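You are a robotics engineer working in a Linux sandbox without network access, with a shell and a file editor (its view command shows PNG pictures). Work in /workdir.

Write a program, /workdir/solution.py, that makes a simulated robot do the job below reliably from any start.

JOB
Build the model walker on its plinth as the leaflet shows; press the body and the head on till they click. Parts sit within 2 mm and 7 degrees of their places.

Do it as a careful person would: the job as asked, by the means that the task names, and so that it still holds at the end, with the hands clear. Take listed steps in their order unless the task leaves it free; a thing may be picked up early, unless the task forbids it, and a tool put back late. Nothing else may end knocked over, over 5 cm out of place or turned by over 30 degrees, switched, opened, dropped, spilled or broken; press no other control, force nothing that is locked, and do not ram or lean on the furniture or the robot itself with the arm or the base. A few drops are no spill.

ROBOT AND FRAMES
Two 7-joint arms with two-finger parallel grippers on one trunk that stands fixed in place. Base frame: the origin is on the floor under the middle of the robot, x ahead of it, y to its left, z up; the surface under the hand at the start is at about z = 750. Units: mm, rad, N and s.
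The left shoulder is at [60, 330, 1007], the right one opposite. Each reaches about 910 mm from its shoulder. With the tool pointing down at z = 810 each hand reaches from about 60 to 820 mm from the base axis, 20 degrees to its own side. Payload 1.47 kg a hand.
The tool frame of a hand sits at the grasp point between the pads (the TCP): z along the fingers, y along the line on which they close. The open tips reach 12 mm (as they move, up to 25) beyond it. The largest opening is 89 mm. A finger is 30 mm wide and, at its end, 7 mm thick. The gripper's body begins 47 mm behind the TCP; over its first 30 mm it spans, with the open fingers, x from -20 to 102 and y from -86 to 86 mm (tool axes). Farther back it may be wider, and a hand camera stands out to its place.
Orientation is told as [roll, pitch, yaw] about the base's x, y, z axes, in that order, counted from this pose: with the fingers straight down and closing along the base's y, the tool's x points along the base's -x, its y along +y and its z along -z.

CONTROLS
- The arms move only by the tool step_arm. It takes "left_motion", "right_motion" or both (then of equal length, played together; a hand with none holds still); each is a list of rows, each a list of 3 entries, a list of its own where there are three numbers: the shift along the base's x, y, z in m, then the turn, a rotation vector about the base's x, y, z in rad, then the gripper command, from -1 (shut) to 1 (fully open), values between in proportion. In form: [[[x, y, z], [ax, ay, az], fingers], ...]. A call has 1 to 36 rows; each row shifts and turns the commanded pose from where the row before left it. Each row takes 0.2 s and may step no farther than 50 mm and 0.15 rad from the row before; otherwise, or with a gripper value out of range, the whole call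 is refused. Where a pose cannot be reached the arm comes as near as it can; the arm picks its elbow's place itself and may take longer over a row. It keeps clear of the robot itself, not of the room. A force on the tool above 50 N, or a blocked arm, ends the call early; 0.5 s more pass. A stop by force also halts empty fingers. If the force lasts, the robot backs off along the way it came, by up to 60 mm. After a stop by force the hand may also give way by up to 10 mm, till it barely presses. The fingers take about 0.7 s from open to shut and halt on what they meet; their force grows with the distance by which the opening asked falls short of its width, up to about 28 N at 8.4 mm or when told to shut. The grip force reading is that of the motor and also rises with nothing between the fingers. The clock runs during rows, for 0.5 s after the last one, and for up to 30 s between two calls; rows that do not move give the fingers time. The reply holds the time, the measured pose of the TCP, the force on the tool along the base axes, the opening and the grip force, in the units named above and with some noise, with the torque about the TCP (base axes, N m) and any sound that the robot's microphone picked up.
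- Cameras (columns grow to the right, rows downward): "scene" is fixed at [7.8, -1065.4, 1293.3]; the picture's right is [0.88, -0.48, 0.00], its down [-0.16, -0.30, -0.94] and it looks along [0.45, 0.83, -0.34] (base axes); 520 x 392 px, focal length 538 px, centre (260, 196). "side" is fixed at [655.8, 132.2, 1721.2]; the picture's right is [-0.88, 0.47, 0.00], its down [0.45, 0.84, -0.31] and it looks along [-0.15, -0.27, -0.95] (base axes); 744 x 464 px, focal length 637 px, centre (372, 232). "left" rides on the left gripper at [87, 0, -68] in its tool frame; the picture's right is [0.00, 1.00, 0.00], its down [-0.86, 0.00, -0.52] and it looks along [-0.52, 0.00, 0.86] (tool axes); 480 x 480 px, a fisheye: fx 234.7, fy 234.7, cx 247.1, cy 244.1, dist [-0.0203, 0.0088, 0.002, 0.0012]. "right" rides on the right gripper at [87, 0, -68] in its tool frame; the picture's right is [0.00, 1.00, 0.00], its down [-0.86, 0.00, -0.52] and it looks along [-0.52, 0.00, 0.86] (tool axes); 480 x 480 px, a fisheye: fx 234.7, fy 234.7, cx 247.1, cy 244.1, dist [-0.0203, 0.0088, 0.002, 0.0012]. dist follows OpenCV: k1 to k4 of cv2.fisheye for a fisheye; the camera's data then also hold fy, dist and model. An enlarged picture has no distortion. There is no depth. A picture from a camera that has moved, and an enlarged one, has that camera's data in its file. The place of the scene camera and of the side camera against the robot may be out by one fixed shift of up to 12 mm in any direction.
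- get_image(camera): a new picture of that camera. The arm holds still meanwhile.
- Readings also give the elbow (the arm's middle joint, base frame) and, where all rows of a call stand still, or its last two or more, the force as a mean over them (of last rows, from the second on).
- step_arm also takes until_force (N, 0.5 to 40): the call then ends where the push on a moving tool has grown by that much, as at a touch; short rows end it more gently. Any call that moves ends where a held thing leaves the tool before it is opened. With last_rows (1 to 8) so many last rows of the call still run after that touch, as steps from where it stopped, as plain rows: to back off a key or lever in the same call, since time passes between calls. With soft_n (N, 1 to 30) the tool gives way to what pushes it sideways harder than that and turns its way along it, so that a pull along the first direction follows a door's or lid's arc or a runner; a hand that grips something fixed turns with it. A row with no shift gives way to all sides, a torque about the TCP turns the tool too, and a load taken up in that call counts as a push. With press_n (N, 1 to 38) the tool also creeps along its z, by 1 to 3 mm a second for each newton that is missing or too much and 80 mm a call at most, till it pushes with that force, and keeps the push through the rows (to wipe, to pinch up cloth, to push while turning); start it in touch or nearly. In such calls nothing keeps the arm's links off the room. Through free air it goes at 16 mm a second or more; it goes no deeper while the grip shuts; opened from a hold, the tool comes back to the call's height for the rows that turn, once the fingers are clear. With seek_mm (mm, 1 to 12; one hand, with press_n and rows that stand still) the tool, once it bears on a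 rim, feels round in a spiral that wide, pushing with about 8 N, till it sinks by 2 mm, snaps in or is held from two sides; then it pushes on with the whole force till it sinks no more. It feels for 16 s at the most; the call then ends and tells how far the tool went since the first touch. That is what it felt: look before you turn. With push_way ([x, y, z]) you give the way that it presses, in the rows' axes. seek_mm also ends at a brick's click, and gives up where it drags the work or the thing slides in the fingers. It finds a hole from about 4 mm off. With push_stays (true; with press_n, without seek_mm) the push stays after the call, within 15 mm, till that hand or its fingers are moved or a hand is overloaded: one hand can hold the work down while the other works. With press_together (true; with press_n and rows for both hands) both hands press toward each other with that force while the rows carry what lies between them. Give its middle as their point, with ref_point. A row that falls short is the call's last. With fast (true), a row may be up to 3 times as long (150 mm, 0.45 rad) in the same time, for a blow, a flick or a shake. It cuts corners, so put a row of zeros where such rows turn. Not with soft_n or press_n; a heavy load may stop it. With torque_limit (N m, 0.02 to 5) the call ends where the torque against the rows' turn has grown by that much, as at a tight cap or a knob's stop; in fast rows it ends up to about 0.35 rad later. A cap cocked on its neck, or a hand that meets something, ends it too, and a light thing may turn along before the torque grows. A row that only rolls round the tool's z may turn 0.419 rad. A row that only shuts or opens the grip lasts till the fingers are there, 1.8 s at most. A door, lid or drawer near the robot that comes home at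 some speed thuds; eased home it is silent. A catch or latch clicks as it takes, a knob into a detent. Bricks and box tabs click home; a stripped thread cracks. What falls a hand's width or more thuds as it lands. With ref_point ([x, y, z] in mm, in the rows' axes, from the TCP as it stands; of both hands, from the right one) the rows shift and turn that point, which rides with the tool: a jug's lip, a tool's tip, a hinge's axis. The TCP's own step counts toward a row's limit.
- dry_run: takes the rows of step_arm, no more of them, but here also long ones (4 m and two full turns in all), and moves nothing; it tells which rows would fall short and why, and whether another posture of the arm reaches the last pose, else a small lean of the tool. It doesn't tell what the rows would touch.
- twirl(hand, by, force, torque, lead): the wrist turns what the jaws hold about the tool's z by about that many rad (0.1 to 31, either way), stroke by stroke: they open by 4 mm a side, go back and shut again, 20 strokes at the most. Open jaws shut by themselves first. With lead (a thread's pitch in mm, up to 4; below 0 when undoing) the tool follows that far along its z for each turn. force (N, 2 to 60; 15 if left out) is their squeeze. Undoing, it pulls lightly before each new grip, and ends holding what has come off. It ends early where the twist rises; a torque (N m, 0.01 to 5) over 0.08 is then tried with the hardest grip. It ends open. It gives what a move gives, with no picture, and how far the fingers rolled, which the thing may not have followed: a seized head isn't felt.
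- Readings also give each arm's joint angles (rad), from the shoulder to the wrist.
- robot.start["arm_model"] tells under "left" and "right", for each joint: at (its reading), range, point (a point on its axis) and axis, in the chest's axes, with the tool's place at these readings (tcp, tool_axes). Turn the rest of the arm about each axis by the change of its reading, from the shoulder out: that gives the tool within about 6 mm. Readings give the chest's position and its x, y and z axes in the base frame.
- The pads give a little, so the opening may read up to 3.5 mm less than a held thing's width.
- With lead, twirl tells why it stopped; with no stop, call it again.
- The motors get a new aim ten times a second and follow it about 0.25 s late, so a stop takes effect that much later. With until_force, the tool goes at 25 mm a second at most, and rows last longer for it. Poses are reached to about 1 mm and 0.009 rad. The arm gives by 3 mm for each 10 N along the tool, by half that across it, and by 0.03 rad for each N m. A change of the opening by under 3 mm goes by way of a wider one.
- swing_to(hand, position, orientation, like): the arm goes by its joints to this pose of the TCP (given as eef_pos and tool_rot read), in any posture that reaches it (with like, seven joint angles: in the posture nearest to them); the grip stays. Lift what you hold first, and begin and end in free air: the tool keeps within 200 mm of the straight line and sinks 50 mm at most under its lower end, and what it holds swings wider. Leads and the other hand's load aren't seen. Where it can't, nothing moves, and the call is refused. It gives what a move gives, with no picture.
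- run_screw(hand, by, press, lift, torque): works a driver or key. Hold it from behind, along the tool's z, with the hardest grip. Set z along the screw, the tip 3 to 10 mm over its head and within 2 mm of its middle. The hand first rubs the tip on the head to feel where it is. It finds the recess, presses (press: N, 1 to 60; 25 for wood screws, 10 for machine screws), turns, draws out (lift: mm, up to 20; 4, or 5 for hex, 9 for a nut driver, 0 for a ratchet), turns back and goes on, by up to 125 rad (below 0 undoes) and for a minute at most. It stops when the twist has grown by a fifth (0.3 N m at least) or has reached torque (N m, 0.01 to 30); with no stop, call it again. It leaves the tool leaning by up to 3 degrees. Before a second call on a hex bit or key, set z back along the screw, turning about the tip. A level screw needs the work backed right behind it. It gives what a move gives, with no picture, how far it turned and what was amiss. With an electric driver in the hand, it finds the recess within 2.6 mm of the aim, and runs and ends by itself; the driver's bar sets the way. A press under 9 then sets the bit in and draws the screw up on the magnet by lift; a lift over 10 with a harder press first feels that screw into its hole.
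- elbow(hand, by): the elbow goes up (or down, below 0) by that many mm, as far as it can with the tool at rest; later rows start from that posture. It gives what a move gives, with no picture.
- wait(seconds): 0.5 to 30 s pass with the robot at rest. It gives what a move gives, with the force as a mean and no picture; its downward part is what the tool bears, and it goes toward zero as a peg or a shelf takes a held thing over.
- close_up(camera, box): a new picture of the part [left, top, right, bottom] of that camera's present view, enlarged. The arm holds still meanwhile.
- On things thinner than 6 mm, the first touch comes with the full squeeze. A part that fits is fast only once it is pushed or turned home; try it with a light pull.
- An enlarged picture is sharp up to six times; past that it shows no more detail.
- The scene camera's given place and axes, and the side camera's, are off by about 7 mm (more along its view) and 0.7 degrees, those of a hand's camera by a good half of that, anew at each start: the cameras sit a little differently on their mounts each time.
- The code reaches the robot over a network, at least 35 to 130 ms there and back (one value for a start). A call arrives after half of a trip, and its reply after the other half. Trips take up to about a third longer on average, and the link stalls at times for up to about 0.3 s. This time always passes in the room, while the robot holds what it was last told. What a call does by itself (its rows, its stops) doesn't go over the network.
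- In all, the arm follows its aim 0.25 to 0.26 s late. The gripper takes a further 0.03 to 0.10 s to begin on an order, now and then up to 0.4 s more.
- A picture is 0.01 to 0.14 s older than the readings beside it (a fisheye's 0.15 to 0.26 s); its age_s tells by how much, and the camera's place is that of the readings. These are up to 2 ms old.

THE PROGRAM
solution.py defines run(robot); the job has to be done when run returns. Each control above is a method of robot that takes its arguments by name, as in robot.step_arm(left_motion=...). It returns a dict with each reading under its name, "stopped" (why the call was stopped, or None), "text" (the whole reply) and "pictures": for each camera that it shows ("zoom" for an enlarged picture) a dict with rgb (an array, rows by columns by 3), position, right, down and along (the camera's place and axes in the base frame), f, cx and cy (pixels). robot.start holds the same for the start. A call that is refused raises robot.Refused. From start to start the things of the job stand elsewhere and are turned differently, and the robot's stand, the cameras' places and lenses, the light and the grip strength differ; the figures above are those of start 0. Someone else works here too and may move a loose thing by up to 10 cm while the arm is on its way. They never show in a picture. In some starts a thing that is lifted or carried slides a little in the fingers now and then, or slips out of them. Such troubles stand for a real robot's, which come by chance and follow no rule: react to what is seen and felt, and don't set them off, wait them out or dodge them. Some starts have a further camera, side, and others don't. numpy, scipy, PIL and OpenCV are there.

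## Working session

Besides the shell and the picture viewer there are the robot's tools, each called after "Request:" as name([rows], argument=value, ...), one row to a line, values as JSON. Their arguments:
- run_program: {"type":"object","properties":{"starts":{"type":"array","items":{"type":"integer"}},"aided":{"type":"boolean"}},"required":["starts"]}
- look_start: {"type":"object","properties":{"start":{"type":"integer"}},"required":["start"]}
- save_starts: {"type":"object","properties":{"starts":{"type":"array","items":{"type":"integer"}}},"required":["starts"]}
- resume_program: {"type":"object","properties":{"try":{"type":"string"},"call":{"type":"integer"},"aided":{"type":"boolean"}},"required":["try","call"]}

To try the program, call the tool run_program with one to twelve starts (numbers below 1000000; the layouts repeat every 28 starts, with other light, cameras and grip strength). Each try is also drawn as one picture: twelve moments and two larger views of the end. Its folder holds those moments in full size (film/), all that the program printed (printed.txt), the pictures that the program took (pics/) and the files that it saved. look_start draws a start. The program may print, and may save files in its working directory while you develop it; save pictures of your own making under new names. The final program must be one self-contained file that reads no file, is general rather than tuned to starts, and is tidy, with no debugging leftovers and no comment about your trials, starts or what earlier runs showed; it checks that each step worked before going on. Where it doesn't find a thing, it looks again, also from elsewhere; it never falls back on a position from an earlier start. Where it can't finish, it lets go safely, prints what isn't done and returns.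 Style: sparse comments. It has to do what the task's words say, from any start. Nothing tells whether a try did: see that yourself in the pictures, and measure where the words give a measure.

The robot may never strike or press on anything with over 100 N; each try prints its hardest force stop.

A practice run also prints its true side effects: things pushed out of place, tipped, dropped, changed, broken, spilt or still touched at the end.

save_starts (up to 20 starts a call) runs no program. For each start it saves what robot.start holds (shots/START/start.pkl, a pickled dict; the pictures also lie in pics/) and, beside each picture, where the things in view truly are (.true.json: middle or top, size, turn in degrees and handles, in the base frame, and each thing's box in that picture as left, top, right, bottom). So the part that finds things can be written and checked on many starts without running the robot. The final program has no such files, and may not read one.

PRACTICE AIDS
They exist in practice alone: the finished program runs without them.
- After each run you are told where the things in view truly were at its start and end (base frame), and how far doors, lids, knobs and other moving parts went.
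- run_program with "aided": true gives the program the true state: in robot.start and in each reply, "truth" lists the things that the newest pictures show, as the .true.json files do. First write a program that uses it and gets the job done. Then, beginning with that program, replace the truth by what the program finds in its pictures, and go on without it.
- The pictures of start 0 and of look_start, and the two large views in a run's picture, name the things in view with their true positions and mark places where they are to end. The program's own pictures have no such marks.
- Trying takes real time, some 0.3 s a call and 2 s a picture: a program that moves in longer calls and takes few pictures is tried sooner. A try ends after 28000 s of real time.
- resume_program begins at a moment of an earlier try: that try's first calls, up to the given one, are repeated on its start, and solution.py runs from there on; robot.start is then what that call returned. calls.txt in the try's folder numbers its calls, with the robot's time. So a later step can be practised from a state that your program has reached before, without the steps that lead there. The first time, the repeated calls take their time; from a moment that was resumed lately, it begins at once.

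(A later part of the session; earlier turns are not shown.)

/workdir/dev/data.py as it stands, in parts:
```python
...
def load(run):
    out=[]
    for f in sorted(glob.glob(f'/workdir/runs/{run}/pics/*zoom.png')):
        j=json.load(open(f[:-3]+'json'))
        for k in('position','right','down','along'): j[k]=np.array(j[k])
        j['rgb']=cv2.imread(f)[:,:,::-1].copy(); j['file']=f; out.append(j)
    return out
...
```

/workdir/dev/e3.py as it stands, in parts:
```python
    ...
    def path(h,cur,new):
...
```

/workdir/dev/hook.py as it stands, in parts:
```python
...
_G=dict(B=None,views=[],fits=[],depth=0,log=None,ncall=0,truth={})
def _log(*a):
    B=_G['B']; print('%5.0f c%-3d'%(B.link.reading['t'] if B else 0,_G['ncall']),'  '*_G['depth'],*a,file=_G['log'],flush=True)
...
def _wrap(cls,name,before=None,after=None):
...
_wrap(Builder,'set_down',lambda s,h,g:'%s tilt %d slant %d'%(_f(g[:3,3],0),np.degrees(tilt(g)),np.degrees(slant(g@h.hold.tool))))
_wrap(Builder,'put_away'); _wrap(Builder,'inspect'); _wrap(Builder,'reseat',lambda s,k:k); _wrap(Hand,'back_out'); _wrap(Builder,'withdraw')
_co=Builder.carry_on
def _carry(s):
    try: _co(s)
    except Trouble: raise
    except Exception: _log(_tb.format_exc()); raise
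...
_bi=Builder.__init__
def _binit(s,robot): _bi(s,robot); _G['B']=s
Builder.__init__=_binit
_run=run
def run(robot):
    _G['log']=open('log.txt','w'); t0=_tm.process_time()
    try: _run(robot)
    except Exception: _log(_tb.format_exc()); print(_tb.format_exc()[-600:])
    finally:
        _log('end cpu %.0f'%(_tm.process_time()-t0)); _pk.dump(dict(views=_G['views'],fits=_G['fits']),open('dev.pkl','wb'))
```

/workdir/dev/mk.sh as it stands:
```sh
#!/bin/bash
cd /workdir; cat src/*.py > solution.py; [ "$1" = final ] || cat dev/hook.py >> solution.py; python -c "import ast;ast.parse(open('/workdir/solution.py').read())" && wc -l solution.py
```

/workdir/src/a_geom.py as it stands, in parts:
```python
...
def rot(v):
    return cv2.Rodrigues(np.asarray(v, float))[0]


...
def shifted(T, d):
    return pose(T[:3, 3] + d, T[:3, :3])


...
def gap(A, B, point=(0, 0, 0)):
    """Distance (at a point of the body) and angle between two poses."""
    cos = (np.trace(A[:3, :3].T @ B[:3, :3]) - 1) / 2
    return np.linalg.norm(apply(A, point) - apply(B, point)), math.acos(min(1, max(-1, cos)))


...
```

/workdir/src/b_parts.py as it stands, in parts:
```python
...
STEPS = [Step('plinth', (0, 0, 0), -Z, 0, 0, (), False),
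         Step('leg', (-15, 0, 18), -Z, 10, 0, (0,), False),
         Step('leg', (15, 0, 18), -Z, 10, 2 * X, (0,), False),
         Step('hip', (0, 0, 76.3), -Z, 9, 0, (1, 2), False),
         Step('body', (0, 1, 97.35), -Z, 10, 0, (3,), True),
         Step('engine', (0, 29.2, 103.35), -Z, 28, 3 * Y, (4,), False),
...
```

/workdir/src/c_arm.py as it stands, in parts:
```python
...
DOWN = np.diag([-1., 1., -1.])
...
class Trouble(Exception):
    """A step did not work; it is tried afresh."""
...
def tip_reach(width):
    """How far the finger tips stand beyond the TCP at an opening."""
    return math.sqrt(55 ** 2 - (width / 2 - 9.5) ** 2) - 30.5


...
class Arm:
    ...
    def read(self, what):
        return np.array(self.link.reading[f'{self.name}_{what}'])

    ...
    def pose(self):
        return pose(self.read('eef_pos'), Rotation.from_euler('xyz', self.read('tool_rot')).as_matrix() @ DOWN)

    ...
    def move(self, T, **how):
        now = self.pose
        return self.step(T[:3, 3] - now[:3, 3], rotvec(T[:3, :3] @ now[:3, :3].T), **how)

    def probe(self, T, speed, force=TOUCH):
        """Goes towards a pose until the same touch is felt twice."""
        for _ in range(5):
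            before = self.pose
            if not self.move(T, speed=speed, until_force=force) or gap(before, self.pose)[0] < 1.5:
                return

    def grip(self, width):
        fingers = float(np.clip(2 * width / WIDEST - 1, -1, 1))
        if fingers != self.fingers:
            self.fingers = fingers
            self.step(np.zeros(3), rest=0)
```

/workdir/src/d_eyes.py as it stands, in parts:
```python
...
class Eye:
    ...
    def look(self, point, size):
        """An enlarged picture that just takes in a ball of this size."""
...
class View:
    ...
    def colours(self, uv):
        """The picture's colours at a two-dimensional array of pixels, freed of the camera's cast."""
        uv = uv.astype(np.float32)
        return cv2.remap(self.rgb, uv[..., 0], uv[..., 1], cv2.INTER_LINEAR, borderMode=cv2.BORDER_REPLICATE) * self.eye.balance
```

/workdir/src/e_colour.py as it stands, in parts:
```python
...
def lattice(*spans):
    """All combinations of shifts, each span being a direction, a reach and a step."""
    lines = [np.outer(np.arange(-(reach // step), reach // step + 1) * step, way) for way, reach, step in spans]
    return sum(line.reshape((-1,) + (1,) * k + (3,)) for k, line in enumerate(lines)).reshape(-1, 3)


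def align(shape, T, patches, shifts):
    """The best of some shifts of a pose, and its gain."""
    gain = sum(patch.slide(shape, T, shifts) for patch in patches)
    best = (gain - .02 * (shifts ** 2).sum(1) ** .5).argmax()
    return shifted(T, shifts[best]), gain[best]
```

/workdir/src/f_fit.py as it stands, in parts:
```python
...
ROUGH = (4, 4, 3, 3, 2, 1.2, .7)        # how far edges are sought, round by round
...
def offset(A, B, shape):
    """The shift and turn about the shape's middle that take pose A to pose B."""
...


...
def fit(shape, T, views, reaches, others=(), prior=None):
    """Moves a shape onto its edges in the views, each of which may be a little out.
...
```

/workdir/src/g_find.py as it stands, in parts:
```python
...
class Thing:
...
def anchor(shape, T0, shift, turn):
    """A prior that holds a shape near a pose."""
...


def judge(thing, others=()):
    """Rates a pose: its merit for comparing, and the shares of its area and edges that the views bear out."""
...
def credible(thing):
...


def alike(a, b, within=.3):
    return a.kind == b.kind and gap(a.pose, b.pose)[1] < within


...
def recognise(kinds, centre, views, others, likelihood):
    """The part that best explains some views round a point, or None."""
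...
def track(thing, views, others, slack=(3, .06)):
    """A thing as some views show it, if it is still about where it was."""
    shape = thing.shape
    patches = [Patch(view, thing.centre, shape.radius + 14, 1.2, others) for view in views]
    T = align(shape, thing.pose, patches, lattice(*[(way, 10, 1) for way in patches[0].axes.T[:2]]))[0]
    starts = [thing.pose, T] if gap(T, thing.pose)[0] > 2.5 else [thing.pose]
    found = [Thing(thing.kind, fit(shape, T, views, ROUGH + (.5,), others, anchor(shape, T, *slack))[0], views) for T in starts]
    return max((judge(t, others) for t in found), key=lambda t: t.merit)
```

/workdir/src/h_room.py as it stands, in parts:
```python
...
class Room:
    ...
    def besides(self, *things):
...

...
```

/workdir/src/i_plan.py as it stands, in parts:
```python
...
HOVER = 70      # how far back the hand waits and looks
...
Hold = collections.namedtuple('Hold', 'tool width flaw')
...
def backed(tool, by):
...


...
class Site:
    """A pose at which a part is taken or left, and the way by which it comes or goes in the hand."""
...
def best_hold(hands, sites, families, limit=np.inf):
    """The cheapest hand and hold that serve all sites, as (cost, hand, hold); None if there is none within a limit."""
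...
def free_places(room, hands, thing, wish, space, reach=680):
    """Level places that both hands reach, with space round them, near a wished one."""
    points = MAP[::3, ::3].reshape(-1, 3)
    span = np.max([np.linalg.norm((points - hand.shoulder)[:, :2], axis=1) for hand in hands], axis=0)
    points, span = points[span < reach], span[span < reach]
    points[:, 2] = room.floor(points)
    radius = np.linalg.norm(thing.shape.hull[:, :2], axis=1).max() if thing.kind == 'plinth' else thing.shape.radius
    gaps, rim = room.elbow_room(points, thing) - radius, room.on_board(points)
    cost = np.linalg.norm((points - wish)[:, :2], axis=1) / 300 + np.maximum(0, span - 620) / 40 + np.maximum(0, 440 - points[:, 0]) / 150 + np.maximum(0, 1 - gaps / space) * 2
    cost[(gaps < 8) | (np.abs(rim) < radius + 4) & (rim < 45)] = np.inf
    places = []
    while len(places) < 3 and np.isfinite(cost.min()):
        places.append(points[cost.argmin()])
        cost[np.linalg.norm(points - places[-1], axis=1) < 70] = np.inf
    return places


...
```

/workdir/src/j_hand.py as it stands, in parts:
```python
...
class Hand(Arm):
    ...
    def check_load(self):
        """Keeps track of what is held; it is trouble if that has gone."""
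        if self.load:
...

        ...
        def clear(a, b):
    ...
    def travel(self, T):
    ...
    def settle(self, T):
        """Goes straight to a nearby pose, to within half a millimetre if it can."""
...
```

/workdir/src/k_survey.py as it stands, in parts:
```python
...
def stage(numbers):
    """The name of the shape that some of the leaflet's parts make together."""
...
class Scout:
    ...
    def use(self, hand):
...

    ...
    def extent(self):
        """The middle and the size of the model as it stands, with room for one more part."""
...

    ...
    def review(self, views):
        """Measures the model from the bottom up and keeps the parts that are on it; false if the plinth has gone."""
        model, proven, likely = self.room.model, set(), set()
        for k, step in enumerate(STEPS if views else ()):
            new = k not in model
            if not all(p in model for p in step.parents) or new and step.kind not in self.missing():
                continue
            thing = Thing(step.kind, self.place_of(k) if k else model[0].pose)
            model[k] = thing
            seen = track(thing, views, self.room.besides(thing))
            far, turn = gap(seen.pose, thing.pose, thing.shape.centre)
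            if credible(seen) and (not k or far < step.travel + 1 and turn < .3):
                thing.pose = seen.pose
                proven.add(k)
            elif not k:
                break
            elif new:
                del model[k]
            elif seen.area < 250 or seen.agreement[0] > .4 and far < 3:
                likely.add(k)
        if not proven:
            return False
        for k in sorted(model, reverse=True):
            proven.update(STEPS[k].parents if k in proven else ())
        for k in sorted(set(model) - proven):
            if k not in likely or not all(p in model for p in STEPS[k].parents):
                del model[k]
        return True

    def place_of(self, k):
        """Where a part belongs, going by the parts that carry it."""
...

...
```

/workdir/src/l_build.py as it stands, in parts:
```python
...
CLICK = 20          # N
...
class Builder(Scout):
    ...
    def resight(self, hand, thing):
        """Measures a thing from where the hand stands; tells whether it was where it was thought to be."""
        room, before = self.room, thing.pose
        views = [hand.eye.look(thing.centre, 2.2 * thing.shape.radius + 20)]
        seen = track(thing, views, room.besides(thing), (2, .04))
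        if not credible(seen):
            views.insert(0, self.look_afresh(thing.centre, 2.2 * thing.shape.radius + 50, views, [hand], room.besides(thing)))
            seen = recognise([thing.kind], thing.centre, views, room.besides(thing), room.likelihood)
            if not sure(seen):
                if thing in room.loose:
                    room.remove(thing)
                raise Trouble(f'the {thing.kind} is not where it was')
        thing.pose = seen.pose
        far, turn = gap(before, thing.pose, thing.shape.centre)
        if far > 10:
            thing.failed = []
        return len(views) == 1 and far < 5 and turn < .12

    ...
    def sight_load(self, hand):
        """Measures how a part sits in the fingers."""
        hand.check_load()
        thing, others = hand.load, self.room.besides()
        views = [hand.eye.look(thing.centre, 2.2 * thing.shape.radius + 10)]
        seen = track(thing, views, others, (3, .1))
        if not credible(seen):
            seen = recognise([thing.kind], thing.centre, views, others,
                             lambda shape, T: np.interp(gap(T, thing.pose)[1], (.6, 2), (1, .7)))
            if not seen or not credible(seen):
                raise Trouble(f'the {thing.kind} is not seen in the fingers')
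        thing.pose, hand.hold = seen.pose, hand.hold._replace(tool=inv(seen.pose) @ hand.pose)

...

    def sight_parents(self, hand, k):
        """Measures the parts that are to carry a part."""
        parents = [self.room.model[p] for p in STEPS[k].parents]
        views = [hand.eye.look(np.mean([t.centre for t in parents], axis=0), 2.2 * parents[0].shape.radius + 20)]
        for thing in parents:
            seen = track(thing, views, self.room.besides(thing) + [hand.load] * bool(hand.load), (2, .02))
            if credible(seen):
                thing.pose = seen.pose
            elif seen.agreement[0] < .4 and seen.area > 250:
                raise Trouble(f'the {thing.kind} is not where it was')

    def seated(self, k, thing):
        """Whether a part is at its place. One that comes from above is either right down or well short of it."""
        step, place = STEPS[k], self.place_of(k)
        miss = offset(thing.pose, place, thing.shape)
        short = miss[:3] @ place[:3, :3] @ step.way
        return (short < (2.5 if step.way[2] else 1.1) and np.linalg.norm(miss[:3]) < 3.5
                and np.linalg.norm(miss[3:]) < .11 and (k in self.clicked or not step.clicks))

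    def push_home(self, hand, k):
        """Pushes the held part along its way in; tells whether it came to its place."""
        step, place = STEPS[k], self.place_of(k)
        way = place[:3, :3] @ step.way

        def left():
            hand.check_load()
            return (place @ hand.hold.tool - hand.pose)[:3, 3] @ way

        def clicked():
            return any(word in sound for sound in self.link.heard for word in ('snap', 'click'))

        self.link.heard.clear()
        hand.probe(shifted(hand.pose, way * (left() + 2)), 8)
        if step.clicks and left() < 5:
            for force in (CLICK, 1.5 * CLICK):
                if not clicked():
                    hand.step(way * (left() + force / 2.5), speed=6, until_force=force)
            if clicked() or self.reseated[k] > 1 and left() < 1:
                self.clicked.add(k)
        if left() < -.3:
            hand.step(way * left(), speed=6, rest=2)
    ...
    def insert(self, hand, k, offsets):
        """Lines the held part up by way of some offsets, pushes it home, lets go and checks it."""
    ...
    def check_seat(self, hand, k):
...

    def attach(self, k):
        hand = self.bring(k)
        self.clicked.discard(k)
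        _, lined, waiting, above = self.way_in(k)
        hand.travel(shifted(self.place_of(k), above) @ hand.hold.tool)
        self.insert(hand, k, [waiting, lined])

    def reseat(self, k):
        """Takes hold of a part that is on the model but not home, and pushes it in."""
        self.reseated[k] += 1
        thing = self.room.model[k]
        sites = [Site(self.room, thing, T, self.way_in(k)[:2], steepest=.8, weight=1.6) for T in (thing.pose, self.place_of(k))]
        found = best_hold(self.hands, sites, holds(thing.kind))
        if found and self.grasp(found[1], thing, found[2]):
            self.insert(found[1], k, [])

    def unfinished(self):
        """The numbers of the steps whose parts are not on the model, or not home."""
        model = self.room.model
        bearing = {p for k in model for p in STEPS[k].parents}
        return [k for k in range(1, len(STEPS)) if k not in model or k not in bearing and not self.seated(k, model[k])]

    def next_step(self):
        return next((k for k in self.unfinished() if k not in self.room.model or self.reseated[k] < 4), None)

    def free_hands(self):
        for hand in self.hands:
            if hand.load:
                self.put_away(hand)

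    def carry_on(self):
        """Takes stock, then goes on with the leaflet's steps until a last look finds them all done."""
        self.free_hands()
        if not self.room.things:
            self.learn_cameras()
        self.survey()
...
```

View /workdir/runs/019_start29/film.png

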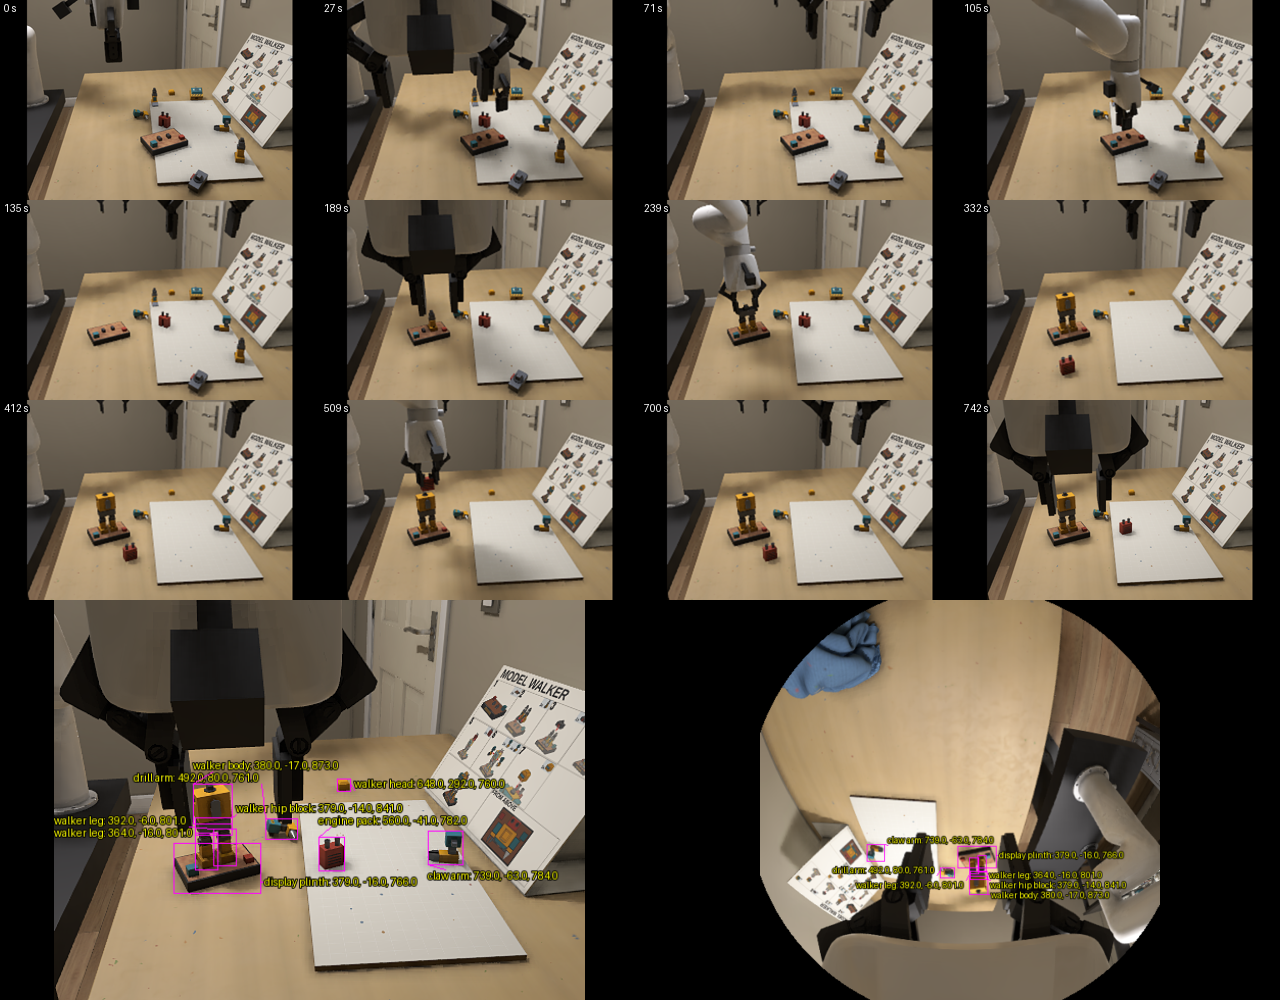

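```bash
cd /workdir; python - <<'E'
def sub(f,a,b,n=1):
    s=open('src/'+f).read(); assert s.count(a)>=1,(f,a); s=s.replace(a,b) if n==0 else s.replace(a,b,n); open('src/'+f,'w').write(s)
def between(f,a,b,new):
    s=open('src/'+f).read(); i=s.index(a); j=s.index(b,i) if b else len(s); open('src/'+f,'w').write(s[:i]+new+s[j:])
sub('g_find.py','''def alike(a, b''','''def confirmed(thing):
    """Like credible, for a thing that was expected there; shade and reflections may spoil its colours."""
    return thing.agreement[0] > .3 and thing.agreement[1] + .25 * thing.agreement[0] > .75


def alike(a, b''')
between('g_find.py','''    T = align(shape, thing.pose, patches, lattice(*[(way, 10, 1)''',None,'''    across = patches[0].axes.T[:2]
    aligned = align(shape, thing.pose, patches, lattice(*[(way, 10, 1) for way in across]))[0]
    starts = [thing.pose, aligned] if gap(aligned, thing.pose)[0] > 2 else [thing.pose]
    found = []
    for T in starts + [shifted(aligned, 2 * way) for way in (*across, *-across)]:
        if len(found) < len(starts) or not any(map(confirmed, found)):
            T = fit(shape, T, views, ROUGH + (.5,), others, anchor(shape, T, *slack))[0]
            found.append(judge(Thing(thing.kind, T, views), others))
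    return max(found, key=lambda t: t.merit)
''')
sub('k_survey.py','if credible(seen) and (not k','if confirmed(seen) and (not k')
sub('k_survey.py','elif seen.area < 250 or seen.agreement[0] > .4 and far < 3:','elif seen.area < 250 or sum(seen.agreement) > .85 and far < 3:')
sub('l_build.py','''        if not credible(seen):
            views.insert(0''','''        if not confirmed(seen):
            views.insert(0''')
sub('l_build.py','''        if not credible(seen):
            seen = recognise([thing.kind], thing.centre, views, others,''','''        if not confirmed(seen):
            seen = recognise([thing.kind], thing.centre, views, others,''')
sub('l_build.py','if not seen or not credible(seen):','if not seen or not (credible(seen) or confirmed(seen)):')
between('l_build.py','    def sight_parents','    def aim','''    def sight_parents(self, hand, k):
        """Measures the parts that are to carry a part; where they are hidden, the model as a whole."""
        room, held = self.room, [hand.load] * bool(hand.load)
        parents = [room.model[p] for p in STEPS[k].parents]
        views = [hand.eye.look(np.mean([t.centre for t in parents], axis=0), 2.2 * parents[0].shape.radius + 20)]
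        found = [track(thing, views, room.besides(thing) + held, (2, .02)) for thing in parents]
        if all(confirmed(seen) and seen.area > 500 for seen in found):
            for thing, seen in zip(parents, found):
                thing.pose = seen.pose
            return
        whole = Thing(stage(room.model), room.model[0].pose)
        seen = track(whole, [hand.eye.look(*self.extent())], room.loose + held, (2, .01))
        if not confirmed(seen):
            raise Trouble('the model is not where it was')
        for number, thing in room.model.items():
            thing.pose = seen.pose @ pose(STEPS[number].place)

    def shortfall(self, k, thing):
        place = self.place_of(k)
        return offset(thing.pose, place, thing.shape)[:3] @ place[:3, :3] @ STEPS[k].way

    def seated(self, k):
        """Whether a part is home. One that comes from above is either right down or well short of it."""
        step, thing = STEPS[k], self.room.model[k]
        far, turn = gap(thing.pose, self.place_of(k), thing.shape.centre)
        return (self.shortfall(k, thing) < (2.5 if step.way[2] else 1.2) and far < 3.5 and turn < .11
                and (k in self.clicked or not step.clicks))

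    def push_home(self, hand, k):
        """Pushes the held part along its way in; tells whether it went in."""
        step, place = STEPS[k], self.place_of(k)
        way = place[:3, :3] @ step.way

        def left():
            hand.check_load()
            return (place @ hand.hold.tool - hand.pose)[:3, 3] @ way

        def clicked():
            return any(word in sound for sound in self.link.heard for word in ('snap', 'click'))

        if not step.way[2]:
            # Drawn back a little, an arm leaves the model upright, which would else spring back and throw it out.
            hand.probe(shifted(hand.pose, way * (left() + 1)), 6, 3.5)
            hand.step(way * min(0, left() - 2), speed=4, rest=2)
            self.sight_load(hand)
            self.sight_parents(hand, k)
            return self.shortfall(k, hand.load) < 4.5
        self.link.heard.clear()
        hand.probe(shifted(hand.pose, way * (left() + 2)), 8)
        if step.clicks and left() < 5:
            for force in (CLICK, 1.5 * CLICK):
                if not clicked():
                    hand.step(way * (left() + force / 2.5), speed=6, until_force=force)
            if clicked() or self.reseated[k] > 1 and left() < 1:
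                self.clicked.add(k)
        return k in self.clicked if step.clicks else left() < 2.5

''')
sub('l_build.py','''        if not credible(seen):
            raise Trouble(f'the {thing.kind} is not seen on the model')''','''        if not confirmed(seen):
            raise Trouble(f'the {thing.kind} is not seen on the model')''')
sub('l_build.py','''        self.insert(hand, k, [waiting, lined])

''','''        self.insert(hand, k, [waiting, lined])
        if not STEPS[k].way[2]:
            self.nudge(k)

    def nudge(self, k):
        """Pushes an arm's shoulder home with the side of the fingers and eases off slowly."""
        thing, step = self.room.model[k], STEPS[k]
        way = self.place_of(k)[:3, :3] @ step.way
        turns = [rot(X * lean) @ rot(Z * yaw) @ DOWN for lean in (0, -.3, .3, -.55, .55) for yaw in (0, math.pi)]
        ways = [[Hold(pose(-24 * step.way + 35 * Z - tip_reach(6) * R[:, 2], R), 6, 0)] for R in turns]
        found = best_hold(self.hands, [Site(self.room, thing, self.place_of(k), [-14 * way])], ways)
        if not found:
            return
        _, hand, hold = found
        self.use(hand).travel(backed(shifted(self.place_of(k) @ hold.tool, -14 * way), HOVER))
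        self.sight_parents(hand, k)
        tool = self.place_of(k) @ hold.tool
        hand.grip(hold.width)
        hand.probe(shifted(tool, -14 * way), 25)
        if gap(hand.pose, shifted(tool, -14 * way))[0] < 4:
            hand.settle(shifted(tool, -(max(0, self.shortfall(k, thing)) + 3) * way))
            hand.probe(shifted(tool, 2 * way), 4, 4)
            hand.move(shifted(tool, -3 * way), speed=3)
            hand.move(shifted(tool, -14 * way), speed=20)
        hand.move(backed(hand.pose, HOVER), speed=60)
        hand.grip(40)
        thing.pose = self.place_of(k)
        self.check_seat(hand, k)

''')
sub('l_build.py','''        self.reseated[k] += 1
        thing = self.room.model[k]
''','''        self.reseated[k] += 1
        thing = self.room.model[k]
        if not STEPS[k].way[2] and self.reseated[k] != 3:
            return self.nudge(k)
''')
sub('l_build.py','not self.seated(k, model[k])','not self.seated(k)')
sub('i_plan.py','np.maximum(0, 440 - points[:, 0]) / 150','np.maximum(0, 480 - points[:, 0]) / 130')
s=open('dev/hook.py').read()
s=s.replace("_wrap(Builder,'put_away');","_wrap(Builder,'nudge',lambda s,k:k); _wrap(Builder,'put_away');")
s=s.replace('''    try: _co(s)
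''','''    _G['nt']=_G.get('nt',0)+1
    if _G['nt']>_G.get('maxt',9): raise KeyboardInterrupt
    try: _co(s)
''')
s=s.replace('''def _binit(s,robot): _bi(s,robot); _G['B']=s
''','''def _binit(s,robot):
    import os
    if os.path.exists('/workdir/dev/resume.pkl'):
        D=_pk.load(open('/workdir/dev/resume.pkl','rb')); P={h:robot.get_image(camera=h) for h in('left','right')}
        robot.start.update({k:v for k,v in P['right'].items() if k!='pictures'}); robot.start['pictures']={h:P[h]['pictures'][h] for h in P}
        _G['views']+=[dict(hand=h,tool=np.eye(4),opening=0,truth=[],call=0) for h in P]
    _bi(s,robot); _G['B']=s
    if os.path.exists('/workdir/dev/resume.pkl'):
        for h in s.hands: h.eye.error,h.eye.zoom,h.eye.doubt,h.eye.balance=D['eyes'][h.name]
        s.room.model={k:Thing(STEPS[k].kind,D['plinth']@pose(STEPS[k].place)) for k in range(D['n'])}; s.clicked={k for k in (4,8) if k<D['n']}
''')
s=s.replace("except Exception: _log(_tb.format_exc()); print","except KeyboardInterrupt: print('dev stop')\n    except Exception: _log(_tb.format_exc()); print")
open('dev/hook.py','w').write(s)
E
dev/mk.sh
```

```text
2120 solution.py
```

Request:
run_program(starts=[29,30], aided=true)

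```text
start 29: the program ran to its end; ended at 618 s after 409 calls; force stops 0; side effects: none; picture: runs/021_start29/film.png
truly, at the start (base frame, mm): display plinth middle [543.0, -106.0, 775.0], turned -162.0 degrees; walker leg middle [557.0, 180.0, 792.0], turned -1.0 degrees; walker leg middle [731.0, -211.0, 792.0], turned 160.0 degrees; walker hip block middle [590.0, -288.0, 772.0], turned -135.0 degrees; engine pack middle [564.0, 2.0, 782.0], turned -44.0 degrees; claw arm middle [739.0, -63.0, 784.0], turned -106.0 degrees; drill arm middle [492.0, 80.0, 761.0], turned 5.0 degrees; walker body middle [738.0, 224.0, 780.0], turned -7.0 degrees; walker head middle [648.0, 292.0, 760.0], turned -178.0 degrees; cream project board middle [648.0, -43.0, 754.0], turned -95.0 degrees
truly, at the end (base frame, mm): display plinth middle [440.0, -64.0, 766.0], turned -162.0 degrees; walker leg middle [425.0, -64.0, 801.0], turned -162.0 degrees; walker leg middle [453.0, -54.0, 801.0], turned -162.0 degrees; walker hip block middle [440.0, -62.0, 841.0], turned -162.0 degrees; engine pack middle [450.0, -92.0, 876.0], turned -162.0 degrees; claw arm middle [466.0, -43.0, 862.0], turned -162.0 degrees; drill arm middle [409.0, -60.0, 862.0], turned -162.0 degrees; walker body middle [441.0, -65.0, 873.0], turned -162.0 degrees; walker head middle [441.0, -65.0, 902.0], turned -162.0 degrees
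Taking stock, as the claw is not where it was.
The walker is built.

start 30: the program ran to its end; ended at 891 s after 549 calls; force stops 0; side effects: none; picture: runs/021_start30/film.png
truly, at the start (base frame, mm): display plinth middle [577.0, 76.0, 775.0], turned 73.0 degrees; walker leg middle [455.0, 32.0, 792.0], turned -9.0 degrees; walker leg middle [496.0, 178.0, 792.0], turned 82.0 degrees; walker hip block middle [474.0, -162.0, 774.0], turned 144.0 degrees; engine pack middle [706.0, 133.0, 782.0], turned -83.0 degrees; claw arm middle [747.0, -18.0, 761.0], turned -1.0 degrees; drill arm middle [674.0, -113.0, 784.0], turned 68.0 degrees; walker body middle [650.0, -286.0, 775.0], turned 21.0 degrees; walker head middle [436.0, -101.0, 762.0], turned -13.0 degrees; cream project board middle [585.0, -18.0, 754.0], turned -88.0 degrees
truly, at the end (base frame, mm): display plinth middle [572.0, 20.0, 775.0], turned 73.0 degrees; walker leg middle [572.0, 4.0, 810.0], turned 73.0 degrees; walker leg middle [581.0, 33.0, 810.0], turned 73.0 degrees; walker hip block middle [574.0, 19.0, 850.0], turned 72.0 degrees; engine pack middle [544.0, 29.0, 885.0], turned 72.0 degrees; claw arm middle [574.0, -12.0, 871.0], turned 72.0 degrees; drill arm middle [594.0, 43.0, 871.0], turned 72.0 degrees; walker body middle [571.0, 20.0, 882.0], turned 72.0 degrees; walker head middle [571.0, 20.0, 911.0], turned 72.0 degrees
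Taking stock, as the claw has shifted in the fingers.
Not done: claw.
```

```bash
cd /workdir; cat > dev/score.py <<'E'
"""score.py RUN...: true end state of each part in the plinth's frame, from the last truths the hook saw (aided) or from pasted text"""
import sys,re,numpy as np
C={'leg':(0,-5.1,33.7),'hip':(0,-2,15.55),'body':(0,-.15,26.15),'engine':(0,.2,23.6),'claw':(5.55,-12.6,25.3),'drill':(-5.55,-14.15,24.95),'head':(0,-.6,10.65)}
P={'leg':[(-15,0,18),(15,0,18)],'hip':[(0,0,76.3)],'body':[(0,1,97.35)],'engine':[(0,29.2,103.35)],'claw':[(-34,0,88.25)],'drill':[(34,0,88.25)],'head':[(0,.5,141.55)]}
def score(line):
    T=[(n.strip(),np.array(eval(c)),float(y)) for n,c,y in re.findall(r'([a-z ]+) middle (\[[^\]]*\]), turned (-?[\d.]+)',line)]
    _,c0,y0=[t for t in T if 'plinth' in t[0]][0]; a=np.radians(y0); R=np.array([[np.cos(a),-np.sin(a),0],[np.sin(a),np.cos(a),0],[0,0,1]]); o=c0-[0,0,16.1]; out=[]
    for n,c,y in T:
        k=[k for k in C if k in n]
        if k:
            d=min((R.T@(c-o)-np.add(p,C[k[0]]) for p in P[k[0]]),key=np.linalg.norm); out.append('%s(%.1f %.1f %.1f|%d)'%(k[0],*d,(y-y0+180)%360-180))
    return ' '.join(out)
if __name__=='__main__':
    for l in sys.stdin:
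        if 'middle' in l: print(score(l))
E
ls runs/021_start30; grep -rl "truly, at the end" runs/021_start30 2>/dev/null; grep -A200 "attach 6" runs/021_start29/log.txt | cut -c1-165 | head -130
```

```text
calls.txt
dev.pkl
film
film.png
log.txt
pics
printed.txt
solution.py
  295 c207  attach 6 claw
  295 c207    grasp right claw w24.0 slant 30 tip [-21 -0 34] flaw 0.76
  306 c211      #60 track claw [727 -73 786] ag -91/3 DOUBT moved 16.1/1.1 err [22.6 42.5 2.2] yaw 12.8 tilt 0.9/0 v [77] 0.3s
  311 c213      #61 recog none v [78, 77] 0.3s
  311 c213      TROUBLE the claw is not where it was
  311 c213  survey 
  318 c221    review 
  318 c221      #62 track plinth [441 -64 766] ag 75/89  moved 0.9/0.1 err [0.7 0.2 -0.0] yaw 0.2 tilt 0.0/0 v [82, 81] 0.3s
  318 c221      #63 track leg [454 -54 802] ag 76/78  moved 0.7/0.8 err [0.7 0.2 0.6] yaw -0.5 tilt 0.2/0 v [82, 81] 0.2s
  318 c221      #64 track leg [425 -63 802] ag 76/77  moved 0.8/0.3 err [0.8 1.0 0.6] yaw 0.0 tilt 0.3/0 v [82, 81] 0.2s
  318 c221      #65 track hip [440 -62 842] ag 57/71 DOUBT moved 0.5/0.4 err [0.5 0.4 0.7] yaw 0.2 tilt 0.4/0 v [82, 81] 0.3s
  318 c221      #66 track body [441 -65 872] ag 82/75  moved 1.2/0.2 err [0.0 0.3 -0.6] yaw 0.3 tilt 0.2/0 v [82, 81] 0.2s
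  318 c221      #67 track engine [450 -91 876] ag 53/77 DOUBT moved 1.1/1.6 err [0.5 0.1 0.5] yaw 0.2 tilt 1.4/1 v [82, 81] 0.2s
  318 c221      #68 track claw [451 -47 867] ag -41/18 DOUBT moved 14.6/4.0 err [-243.4 82.2 83.0] yaw -45.6 tilt 0.6/0 v [82, 81] 0.7s
  318 c221      => True 1:[-0.4 -0.5 0.0] 0.8 deg 2:[-0.1 -0.8 -0.0] 0.3 deg 3:[-0.2 0.4 -0.1] 0.4 deg 4:[0.6 0.4 -0.9] 0.2 deg 5:[-0.7 -0.7 0.5] 1.6 deg
  318 c223    #69 recog claw [695 -129 784] ag 87/66  riv [] err [1.3 -0.4 0.1] yaw -0.1 tilt 0.2/0 v [84, 83] 3.5s
  318 c223    => missing [] built [0, 1, 2, 3, 4, 5]
  318 c223  attach 6 claw
  318 c223    grasp right claw w24.0 slant 0 tip [-12 -0 22] flaw 0.68
  332 c227      #70 track claw [695 -130 783] ag 89/83  moved 1.1/0.6 err [1.1 -0.9 -0.8] yaw -0.2 tilt 0.3/0 v [85] 0.1s
  336 c229      step [0.3 0.3 -36.3] uf 5 -> [714.4 -121.5 804.7] F [-0.4 0.2 0.7] op 34.2  
  337 c230      => True op 23.8
  341 c233    #71 track claw [480 -38 946] ag 80/75  moved 1.4/1.4 err [0.3 -0.7 0.5] yaw 0.7 tilt 0.9/0 v [86] 0.1s
  341 c234    #72 track body [441 -65 874] ag 88/92  moved 1.1/0.3 err [-0.1 0.4 0.5] yaw 0.2 tilt 0.5/0 v [87] 0.2s
  347 c239    #73 track claw [481 -39 863] ag 84/73  moved 0.6/0.5 err [-0.3 -0.0 -0.1] yaw -0.1 tilt 0.1/1 v [88] 0.1s
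  347 c240    #74 track body [441 -65 873] ag 80/70  moved 0.4/0.3 err [0.2 0.0 0.4] yaw 0.1 tilt 0.7/0 v [89] 0.2s
  350 c242    push_home [-14.8 -0.1 0.1]
  353 c243      step [-15.1 -4.9 0.2] uf 3.5 -> [483.2 -50.4 882.2] F [0.8 0.4 -1.6] op 23.8  
  355 c245      #75 track claw [466 -44 862] ag 81/78  moved 0.3/0.2 err [0.4 -0.8 -0.5] yaw 0.1 tilt 0.7/2 v [90] 0.1s
  355 c246      #76 track body [441 -66 873] ag 48/82 DOUBT moved 1.0/0.8 err [-0.3 -0.8 -0.0] yaw 0.1 tilt 0.6/1 v [91] 0.1s
  355 c246      => True [-2.6 0.9 -0.4]
  360 c249    check_seat 
  360 c250      #77 track body [441 -65 873] ag 82/89  moved 0.6/0.7 err [-0.0 -0.4 -0.3] yaw 0.2 tilt 0.2/0 v [92] 0.1s
  360 c251      #78 track claw [466 -43 862] ag 79/84  moved 1.2/3.6 err [0.7 -0.4 -0.4] yaw 0.5 tilt 4.3/5 v [93] 0.2s
  360 c251      => [-1.7 0.3 -1.1] 4.1 deg
  360 c251    nudge 6
  361 c253      #79 track body [441 -64 873] ag 82/89  moved 1.0/0.1 err [-0.1 0.6 -0.4] yaw 0.3 tilt 0.3/0 v [94] 0.1s
  366 c255      step [0.1 0.4 -69.9] uf 5 -> [508.9 -41.5 896.2] F [-0.5 0.3 -0.4] op 5.1  
  371 c258      step [-6.3 -1.9 0.2] uf 4 -> [493.3 -46.0 896.3] F [0.9 0.2 0.0] op 5.1  
  378 c262      check_seat 
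  378 c263        #80 track body [440 -65 873] ag 83/89  moved 1.0/0.1 err [0.4 -0.1 -0.1] yaw 0.3 tilt 0.3/0 v [95] 0.2s
  378 c264        #81 track claw [464 -43 862] ag 76/84  moved 0.9/2.6 err [0.1 -0.2 -0.2] yaw 0.7 tilt 2.8/3 v [96] 0.1s
  378 c264        => [-0.8 0.1 -1.1] 2.5 deg
  378 c264  attach 7 drill
  378 c264    grasp left drill w24.0 slant 58 tip [12 -0 25] flaw 0.78
  390 c269      #82 track drill [493 80 760] ag 86/79  moved 0.8/1.1 err [1.4 -0.1 -0.8] yaw -1.6 tilt 74.6/74 v [97] 0.1s
  394 c271      step [30.9 1.9 -17.3] uf 5 -> [475.2 92.8 790.5] F [0.9 0.7 -0.9] op 34.0  
  394 c272      => True op 24.3
  396 c274    TROUBLE swing_to was refused: it found no way there; nothing moved
  396 c274    REFUSED left from [476 93 841] [0.78 0.13 -0.03 2.53 -2.00 0.76 2.63] to [374 -86 1014] [1.03 0.09 0.00 1.82 -0.27 1.18 -1.69]
  404 c278    #83 track drill [393 -64 946] ag 74/75  moved 1.8/0.7 err [0.4 1.8 0.1] yaw -0.1 tilt 0.5/1 v [98] 0.1s
  404 c279    #84 track body [441 -64 874] ag 92/90  moved 1.5/0.6 err [0.7 1.1 0.8] yaw 0.5 tilt 0.3/0 v [99] 0.1s
  410 c284    #85 track drill [392 -65 864] ag 74/68  moved 0.5/0.5 err [-0.8 1.4 0.3] yaw -0.8 tilt 0.5/1 v [100] 0.1s
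  410 c285    #86 track body [442 -63 873] ag 72/85  moved 1.5/0.2 err [1.9 1.5 0.2] yaw 0.4 tilt 0.2/0 v [101] 0.1s
  415 c289    push_home [15.7 -0.1 -0.1]
  418 c290      step [15.7 5.2 0.1] uf 3.5 -> [392.4 -79.7 886.6] F [-0.9 -1.6 1.8] op 24.3  
  420 c292      #87 track drill [408 -58 863] ag 72/69  moved 0.2/0.9 err [-0.5 0.9 0.9] yaw -2.0 tilt 0.3/0 v [102] 0.1s
  420 c293      #88 track body [442 -63 873] ag 50/85 DOUBT moved 0.9/0.7 err [1.0 1.4 0.2] yaw -0.1 tilt 0.4/0 v [103] 0.1s
  420 c293      => True [3.1 0.0 0.2]
  425 c296    check_seat 
  425 c297      #89 track body [442 -63 873] ag 78/87  moved 0.7/0.4 err [0.5 0.9 0.2] yaw -0.2 tilt 0.1/0 v [104] 0.1s
  425 c298      #90 track drill [407 -58 862] ag 81/77  moved 0.7/4.6 err [-0.7 1.6 0.3] yaw -1.0 tilt 4.3/5 v [105] 0.2s
  425 c298      => [2.6 0.2 -0.5] 4.3 deg
  425 c298    nudge 7
  432 c301      #91 track body [441 -64 872] ag 92/90  moved 2.0/0.4 err [-0.5 -0.3 -1.0] yaw -0.3 tilt 0.4/0 v [106] 0.1s
  437 c303      step [-0.1 -1.4 -70.8] uf 5 -> [372.1 -85.6 896.3] F [0.9 -0.2 0.2] op 6.6  
  444 c308      step [5.6 1.5 -0.6] uf 4 -> [386.8 -81.3 895.5] F [-1.6 -0.2 -0.5] op 6.6  
  450 c312      check_seat 
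  450 c313        #92 track body [441 -65 872] ag 91/88  moved 1.1/0.2 err [0.3 -0.9 -0.7] yaw -0.1 tilt 0.4/0 v [107] 0.1s
  450 c314        #93 track drill [409 -60 861] ag 78/86  moved 1.6/3.0 err [-0.3 -0.1 -0.8] yaw -0.3 tilt 2.7/3 v [108] 0.1s
  450 c314        => [0.9 0.4 -1.0] 3.0 deg
  450 c314  attach 8 head
  450 c314    grasp left head w24.2 slant 0 tip [0 -0 7] flaw 0.46
  459 c318      #94 track head [649 294 760] ag 91/74  moved 0.9/0.6 err [1.1 1.8 0.4] yaw 0.2 tilt 0.4/0 v [109] 0.1s
  463 c320      step [-0.5 0.4 -36.4] uf 5 -> [648.3 293.0 780.7] F [-0.1 0.0 0.5] op 33.8  
  464 c321      => True op 24.1
  469 c326    #95 track head [442 -64 931] ag 88/75  moved 1.8/0.7 err [1.2 1.2 0.1] yaw 0.1 tilt 0.8/1 v [110] 0.1s
  469 c327    #96 track body [442 -64 873] ag 78/76  moved 1.8/0.3 err [0.7 0.5 0.4] yaw -0.1 tilt 0.4/0 v [111] 0.3s
  474 c332    #97 track head [442 -63 917] ag 86/82  moved 0.5/0.2 err [0.8 1.2 0.2] yaw 0.2 tilt 1.0/1 v [112] 0.1s
  474 c333    #98 track body [442 -64 874] ag 68/71  moved 0.3/0.1 err [0.8 0.3 0.6] yaw -0.1 tilt 0.5/0 v [113] 0.1s
  480 c337    push_home [-0.1 0.4 11.6]
  482 c338      step [-0.1 0.1 -13.6] uf 5 -> [441.2 -64.4 926.8] F [-0.2 1.1 -0.5] op 24.1 stopped in row 8 (left hand): the force on the tool changed  
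  483 c339      step [-0.1 0.0 -6.4] uf 5 -> [441.5 -64.4 926.6] F [-0.8 0.6 -0.1] op 24.1 stopped in row 4 (left hand): the force on the tool changed  
  486 c340      step [-0.1 0.1 -12.2] uf 20 -> [441.7 -64.6 921.6] F [-2.1 0.4 10.4] op 24.1  snap
  486 c340      => True [-0.6 0.9 -0.8]
  491 c343    check_seat 
  491 c344      #99 track body [442 -64 873] ag 77/79  moved 0.9/0.5 err [1.0 0.9 -0.2] yaw 0.1 tilt 0.2/0 v [114] 0.1s
  491 c345      #100 track head [442 -63 901] ag 85/77  moved 1.4/0.2 err [0.7 2.3 -1.3] yaw -0.6 tilt 0.2/1 v [115] 0.1s
  491 c345      => [0.1 -0.4 -0.9] 0.8 deg
  491 c345  reseat 7
  491 c345    nudge 7
  497 c348      #101 track body [442 -66 872] ag 91/89  moved 2.2/0.4 err [0.7 -1.1 -0.8] yaw -0.0 tilt 0.6/0 v [116] 0.2s
  502 c350      step [-0.5 -1.4 -70.5] uf 5 -> [373.7 -88.1 896.4] F [-0.4 0.0 0.0] op 5.1  
  510 c355      step [4.9 1.5 0.0] uf 4 -> [388.1 -82.7 897.3] F [-1.8 0.5 -0.3] op 5.1  
  516 c359      check_seat 
  516 c360        #102 track body [442 -65 872] ag 88/82  moved 0.9/1.9 err [0.6 -0.2 -0.7] yaw 0.1 tilt 1.9/0 v [117] 0.1s
  516 c361        #103 track drill [409 -61 861] ag 77/87  moved 1.4/3.6 err [0.0 0.1 -0.9] yaw -0.0 tilt 3.0/3 v [118] 0.1s
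  516 c361        => [0.9 1.1 -1.7] 4.2 deg
  516 c361  inspect 
  526 c367    review 
  526 c367      #104 track plinth [441 -65 766] ag 54/76 DOUBT moved 1.1/0.6 err [0.9 -0.8 0.4] yaw 0.0 tilt 0.6/0 v [119, 120, 121] 0.4s
  526 c367      #105 track leg [453 -56 801] ag 76/75  moved 0.9/0.3 err [0.3 -1.7 0.3] yaw -0.1 tilt 0.6/0 v [119, 120, 121] 0.2s
  526 c367      #106 track leg [425 -65 801] ag 68/67  moved 1.2/0.5 err [0.1 -1.1 -0.0] yaw 0.3 tilt 0.4/0 v [119, 120, 121] 0.4s
  526 c367      #107 track hip [441 -63 842] ag 59/71 DOUBT moved 0.8/0.4 err [-0.2 -1.3 0.5] yaw -0.2 tilt 0.8/0 v [119, 120, 121] 0.7s
  526 c367      #108 track body [442 -66 873] ag 78/70  moved 0.5/0.1 err [1.4 -0.7 0.0] yaw -0.1 tilt 0.7/0 v [119, 120, 121] 0.5s
  526 c367      #109 track engine [451 -93 877] ag 65/65  moved 0.5/2.8 err [0.8 -0.6 0.9] yaw -1.2 tilt 2.1/2 v [119, 120, 121] 0.4s
  526 c367      #110 track claw [467 -44 861] ag 71/81  moved 2.4/5.0 err [1.3 -0.9 -0.7] yaw -0.3 tilt 5.5/5 v [119, 120, 121] 0.4s
  526 c367      #111 track drill [410 -61 862] ag 55/73 DOUBT moved 1.3/3.5 err [0.9 0.3 -0.3] yaw -0.2 tilt 2.9/3 v [119, 120, 121] 0.3s
  526 c367      #112 track head [442 -65 901] ag 88/69  moved 0.8/1.3 err [0.8 0.2 -0.9] yaw -1.3 tilt 0.9/1 v [119, 120, 121] 0.2s
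  526 c367      => True 1:[0.5 0.6 -0.5] 0.3 deg 2:[0.2 0.7 -1.0] 0.5 deg 3:[-0.5 0.5 0.3] 0.4 deg 4:[-0.5 0.2 -0.2] 0.1 deg 5:[0.3 -0.3 0.2] 2.8 deg 6:[-1.9 0.2 -1.
  526 c367  reseat 6
  526 c367    nudge 6
  532 c369      #113 track body [441 -65 873] ag 76/91  moved 1.2/0.8 err [0.5 -0.2 -0.5] yaw 0.2 tilt 0.3/0 v [122] 0.1s
  536 c371      step [-1.7 -0.3 -69.9] uf 5 -> [509.8 -41.3 896.0] F [-0.5 0.1 0.2] op 6.4  
  542 c374      step [-7.3 -2.2 0.0] uf 4 -> [493.9 -46.7 896.3] F [0.7 -0.2 1.2] op 6.4  
  548 c378      check_seat 
  548 c379        #114 track body [440 -66 873] ag 82/91  moved 1.2/0.2 err [-0.5 -0.6 -0.1] yaw 0.3 tilt 0.3/0 v [123] 0.1s
  548 c380        #115 track claw [464 -44 862] ag 79/84  moved 0.4/2.7 err [0.4 -0.8 0.3] yaw 0.6 tilt 2.6/3 v [124] 0.1s
  548 c380        => [-1.0 0.2 -0.6] 2.5 deg
  548 c380  inspect 
  569 c387    review 
  569 c387      #116 track plinth [441 -64 766] ag 66/70  moved 0.8/1.2 err [0.8 -0.0 0.3] yaw 0.3 tilt 0.6/0 v [125, 126, 127] 0.4s
  569 c387      #117 track leg [453 -55 802] ag 75/59  moved 1.2/1.9 err [-0.3 0.3 1.4] yaw -0.7 tilt 1.7/0 v [125, 126, 127] 0.5s
  569 c387      #118 track leg [425 -64 800] ag 68/58  moved 1.9/0.8 err [0.3 0.2 -0.9] yaw 0.9 tilt 0.2/0 v [125, 126, 127] 0.3s
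  569 c387      #119 track hip [440 -63 841] ag 12/55 DOUBT moved 1.6/1.5 err [-0.5 -0.9 -0.4] yaw -0.5 tilt 0.9/0 v [125, 126, 127] 1.0s
  569 c387      #120 track body [441 -66 872] ag 76/77  moved 1.3/1.0 err [-0.1 -0.6 -0.7] yaw -0.1 tilt 0.3/0 v [125, 126, 127] 0.4s
  569 c387      #121 track engine [450 -93 875] ag 60/59  moved 0.9/1.9 err [0.1 -0.5 -0.9] yaw 0.4 tilt 1.6/2 v [125, 126, 127] 1.2s
  569 c387      #122 track claw [464 -44 862] ag 53/65 DOUBT moved 0.8/3.0 err [0.2 -0.7 -0.3] yaw -2.1 tilt 2.3/3 v [125, 126, 127] 0.3s
  569 c387      #123 track drill [408 -61 861] ag 70/79  moved 1.8/4.3 err [-0.2 0.2 -1.2] yaw 0.1 tilt 4.4/4 v [125, 126, 127] 0.3s
  569 c387      #124 track head [440 -65 901] ag 89/74  moved 0.5/0.5 err [0.5 0.5 -1.5] yaw -0.1 tilt 0.5/1 v [125, 126, 127] 0.2s
```

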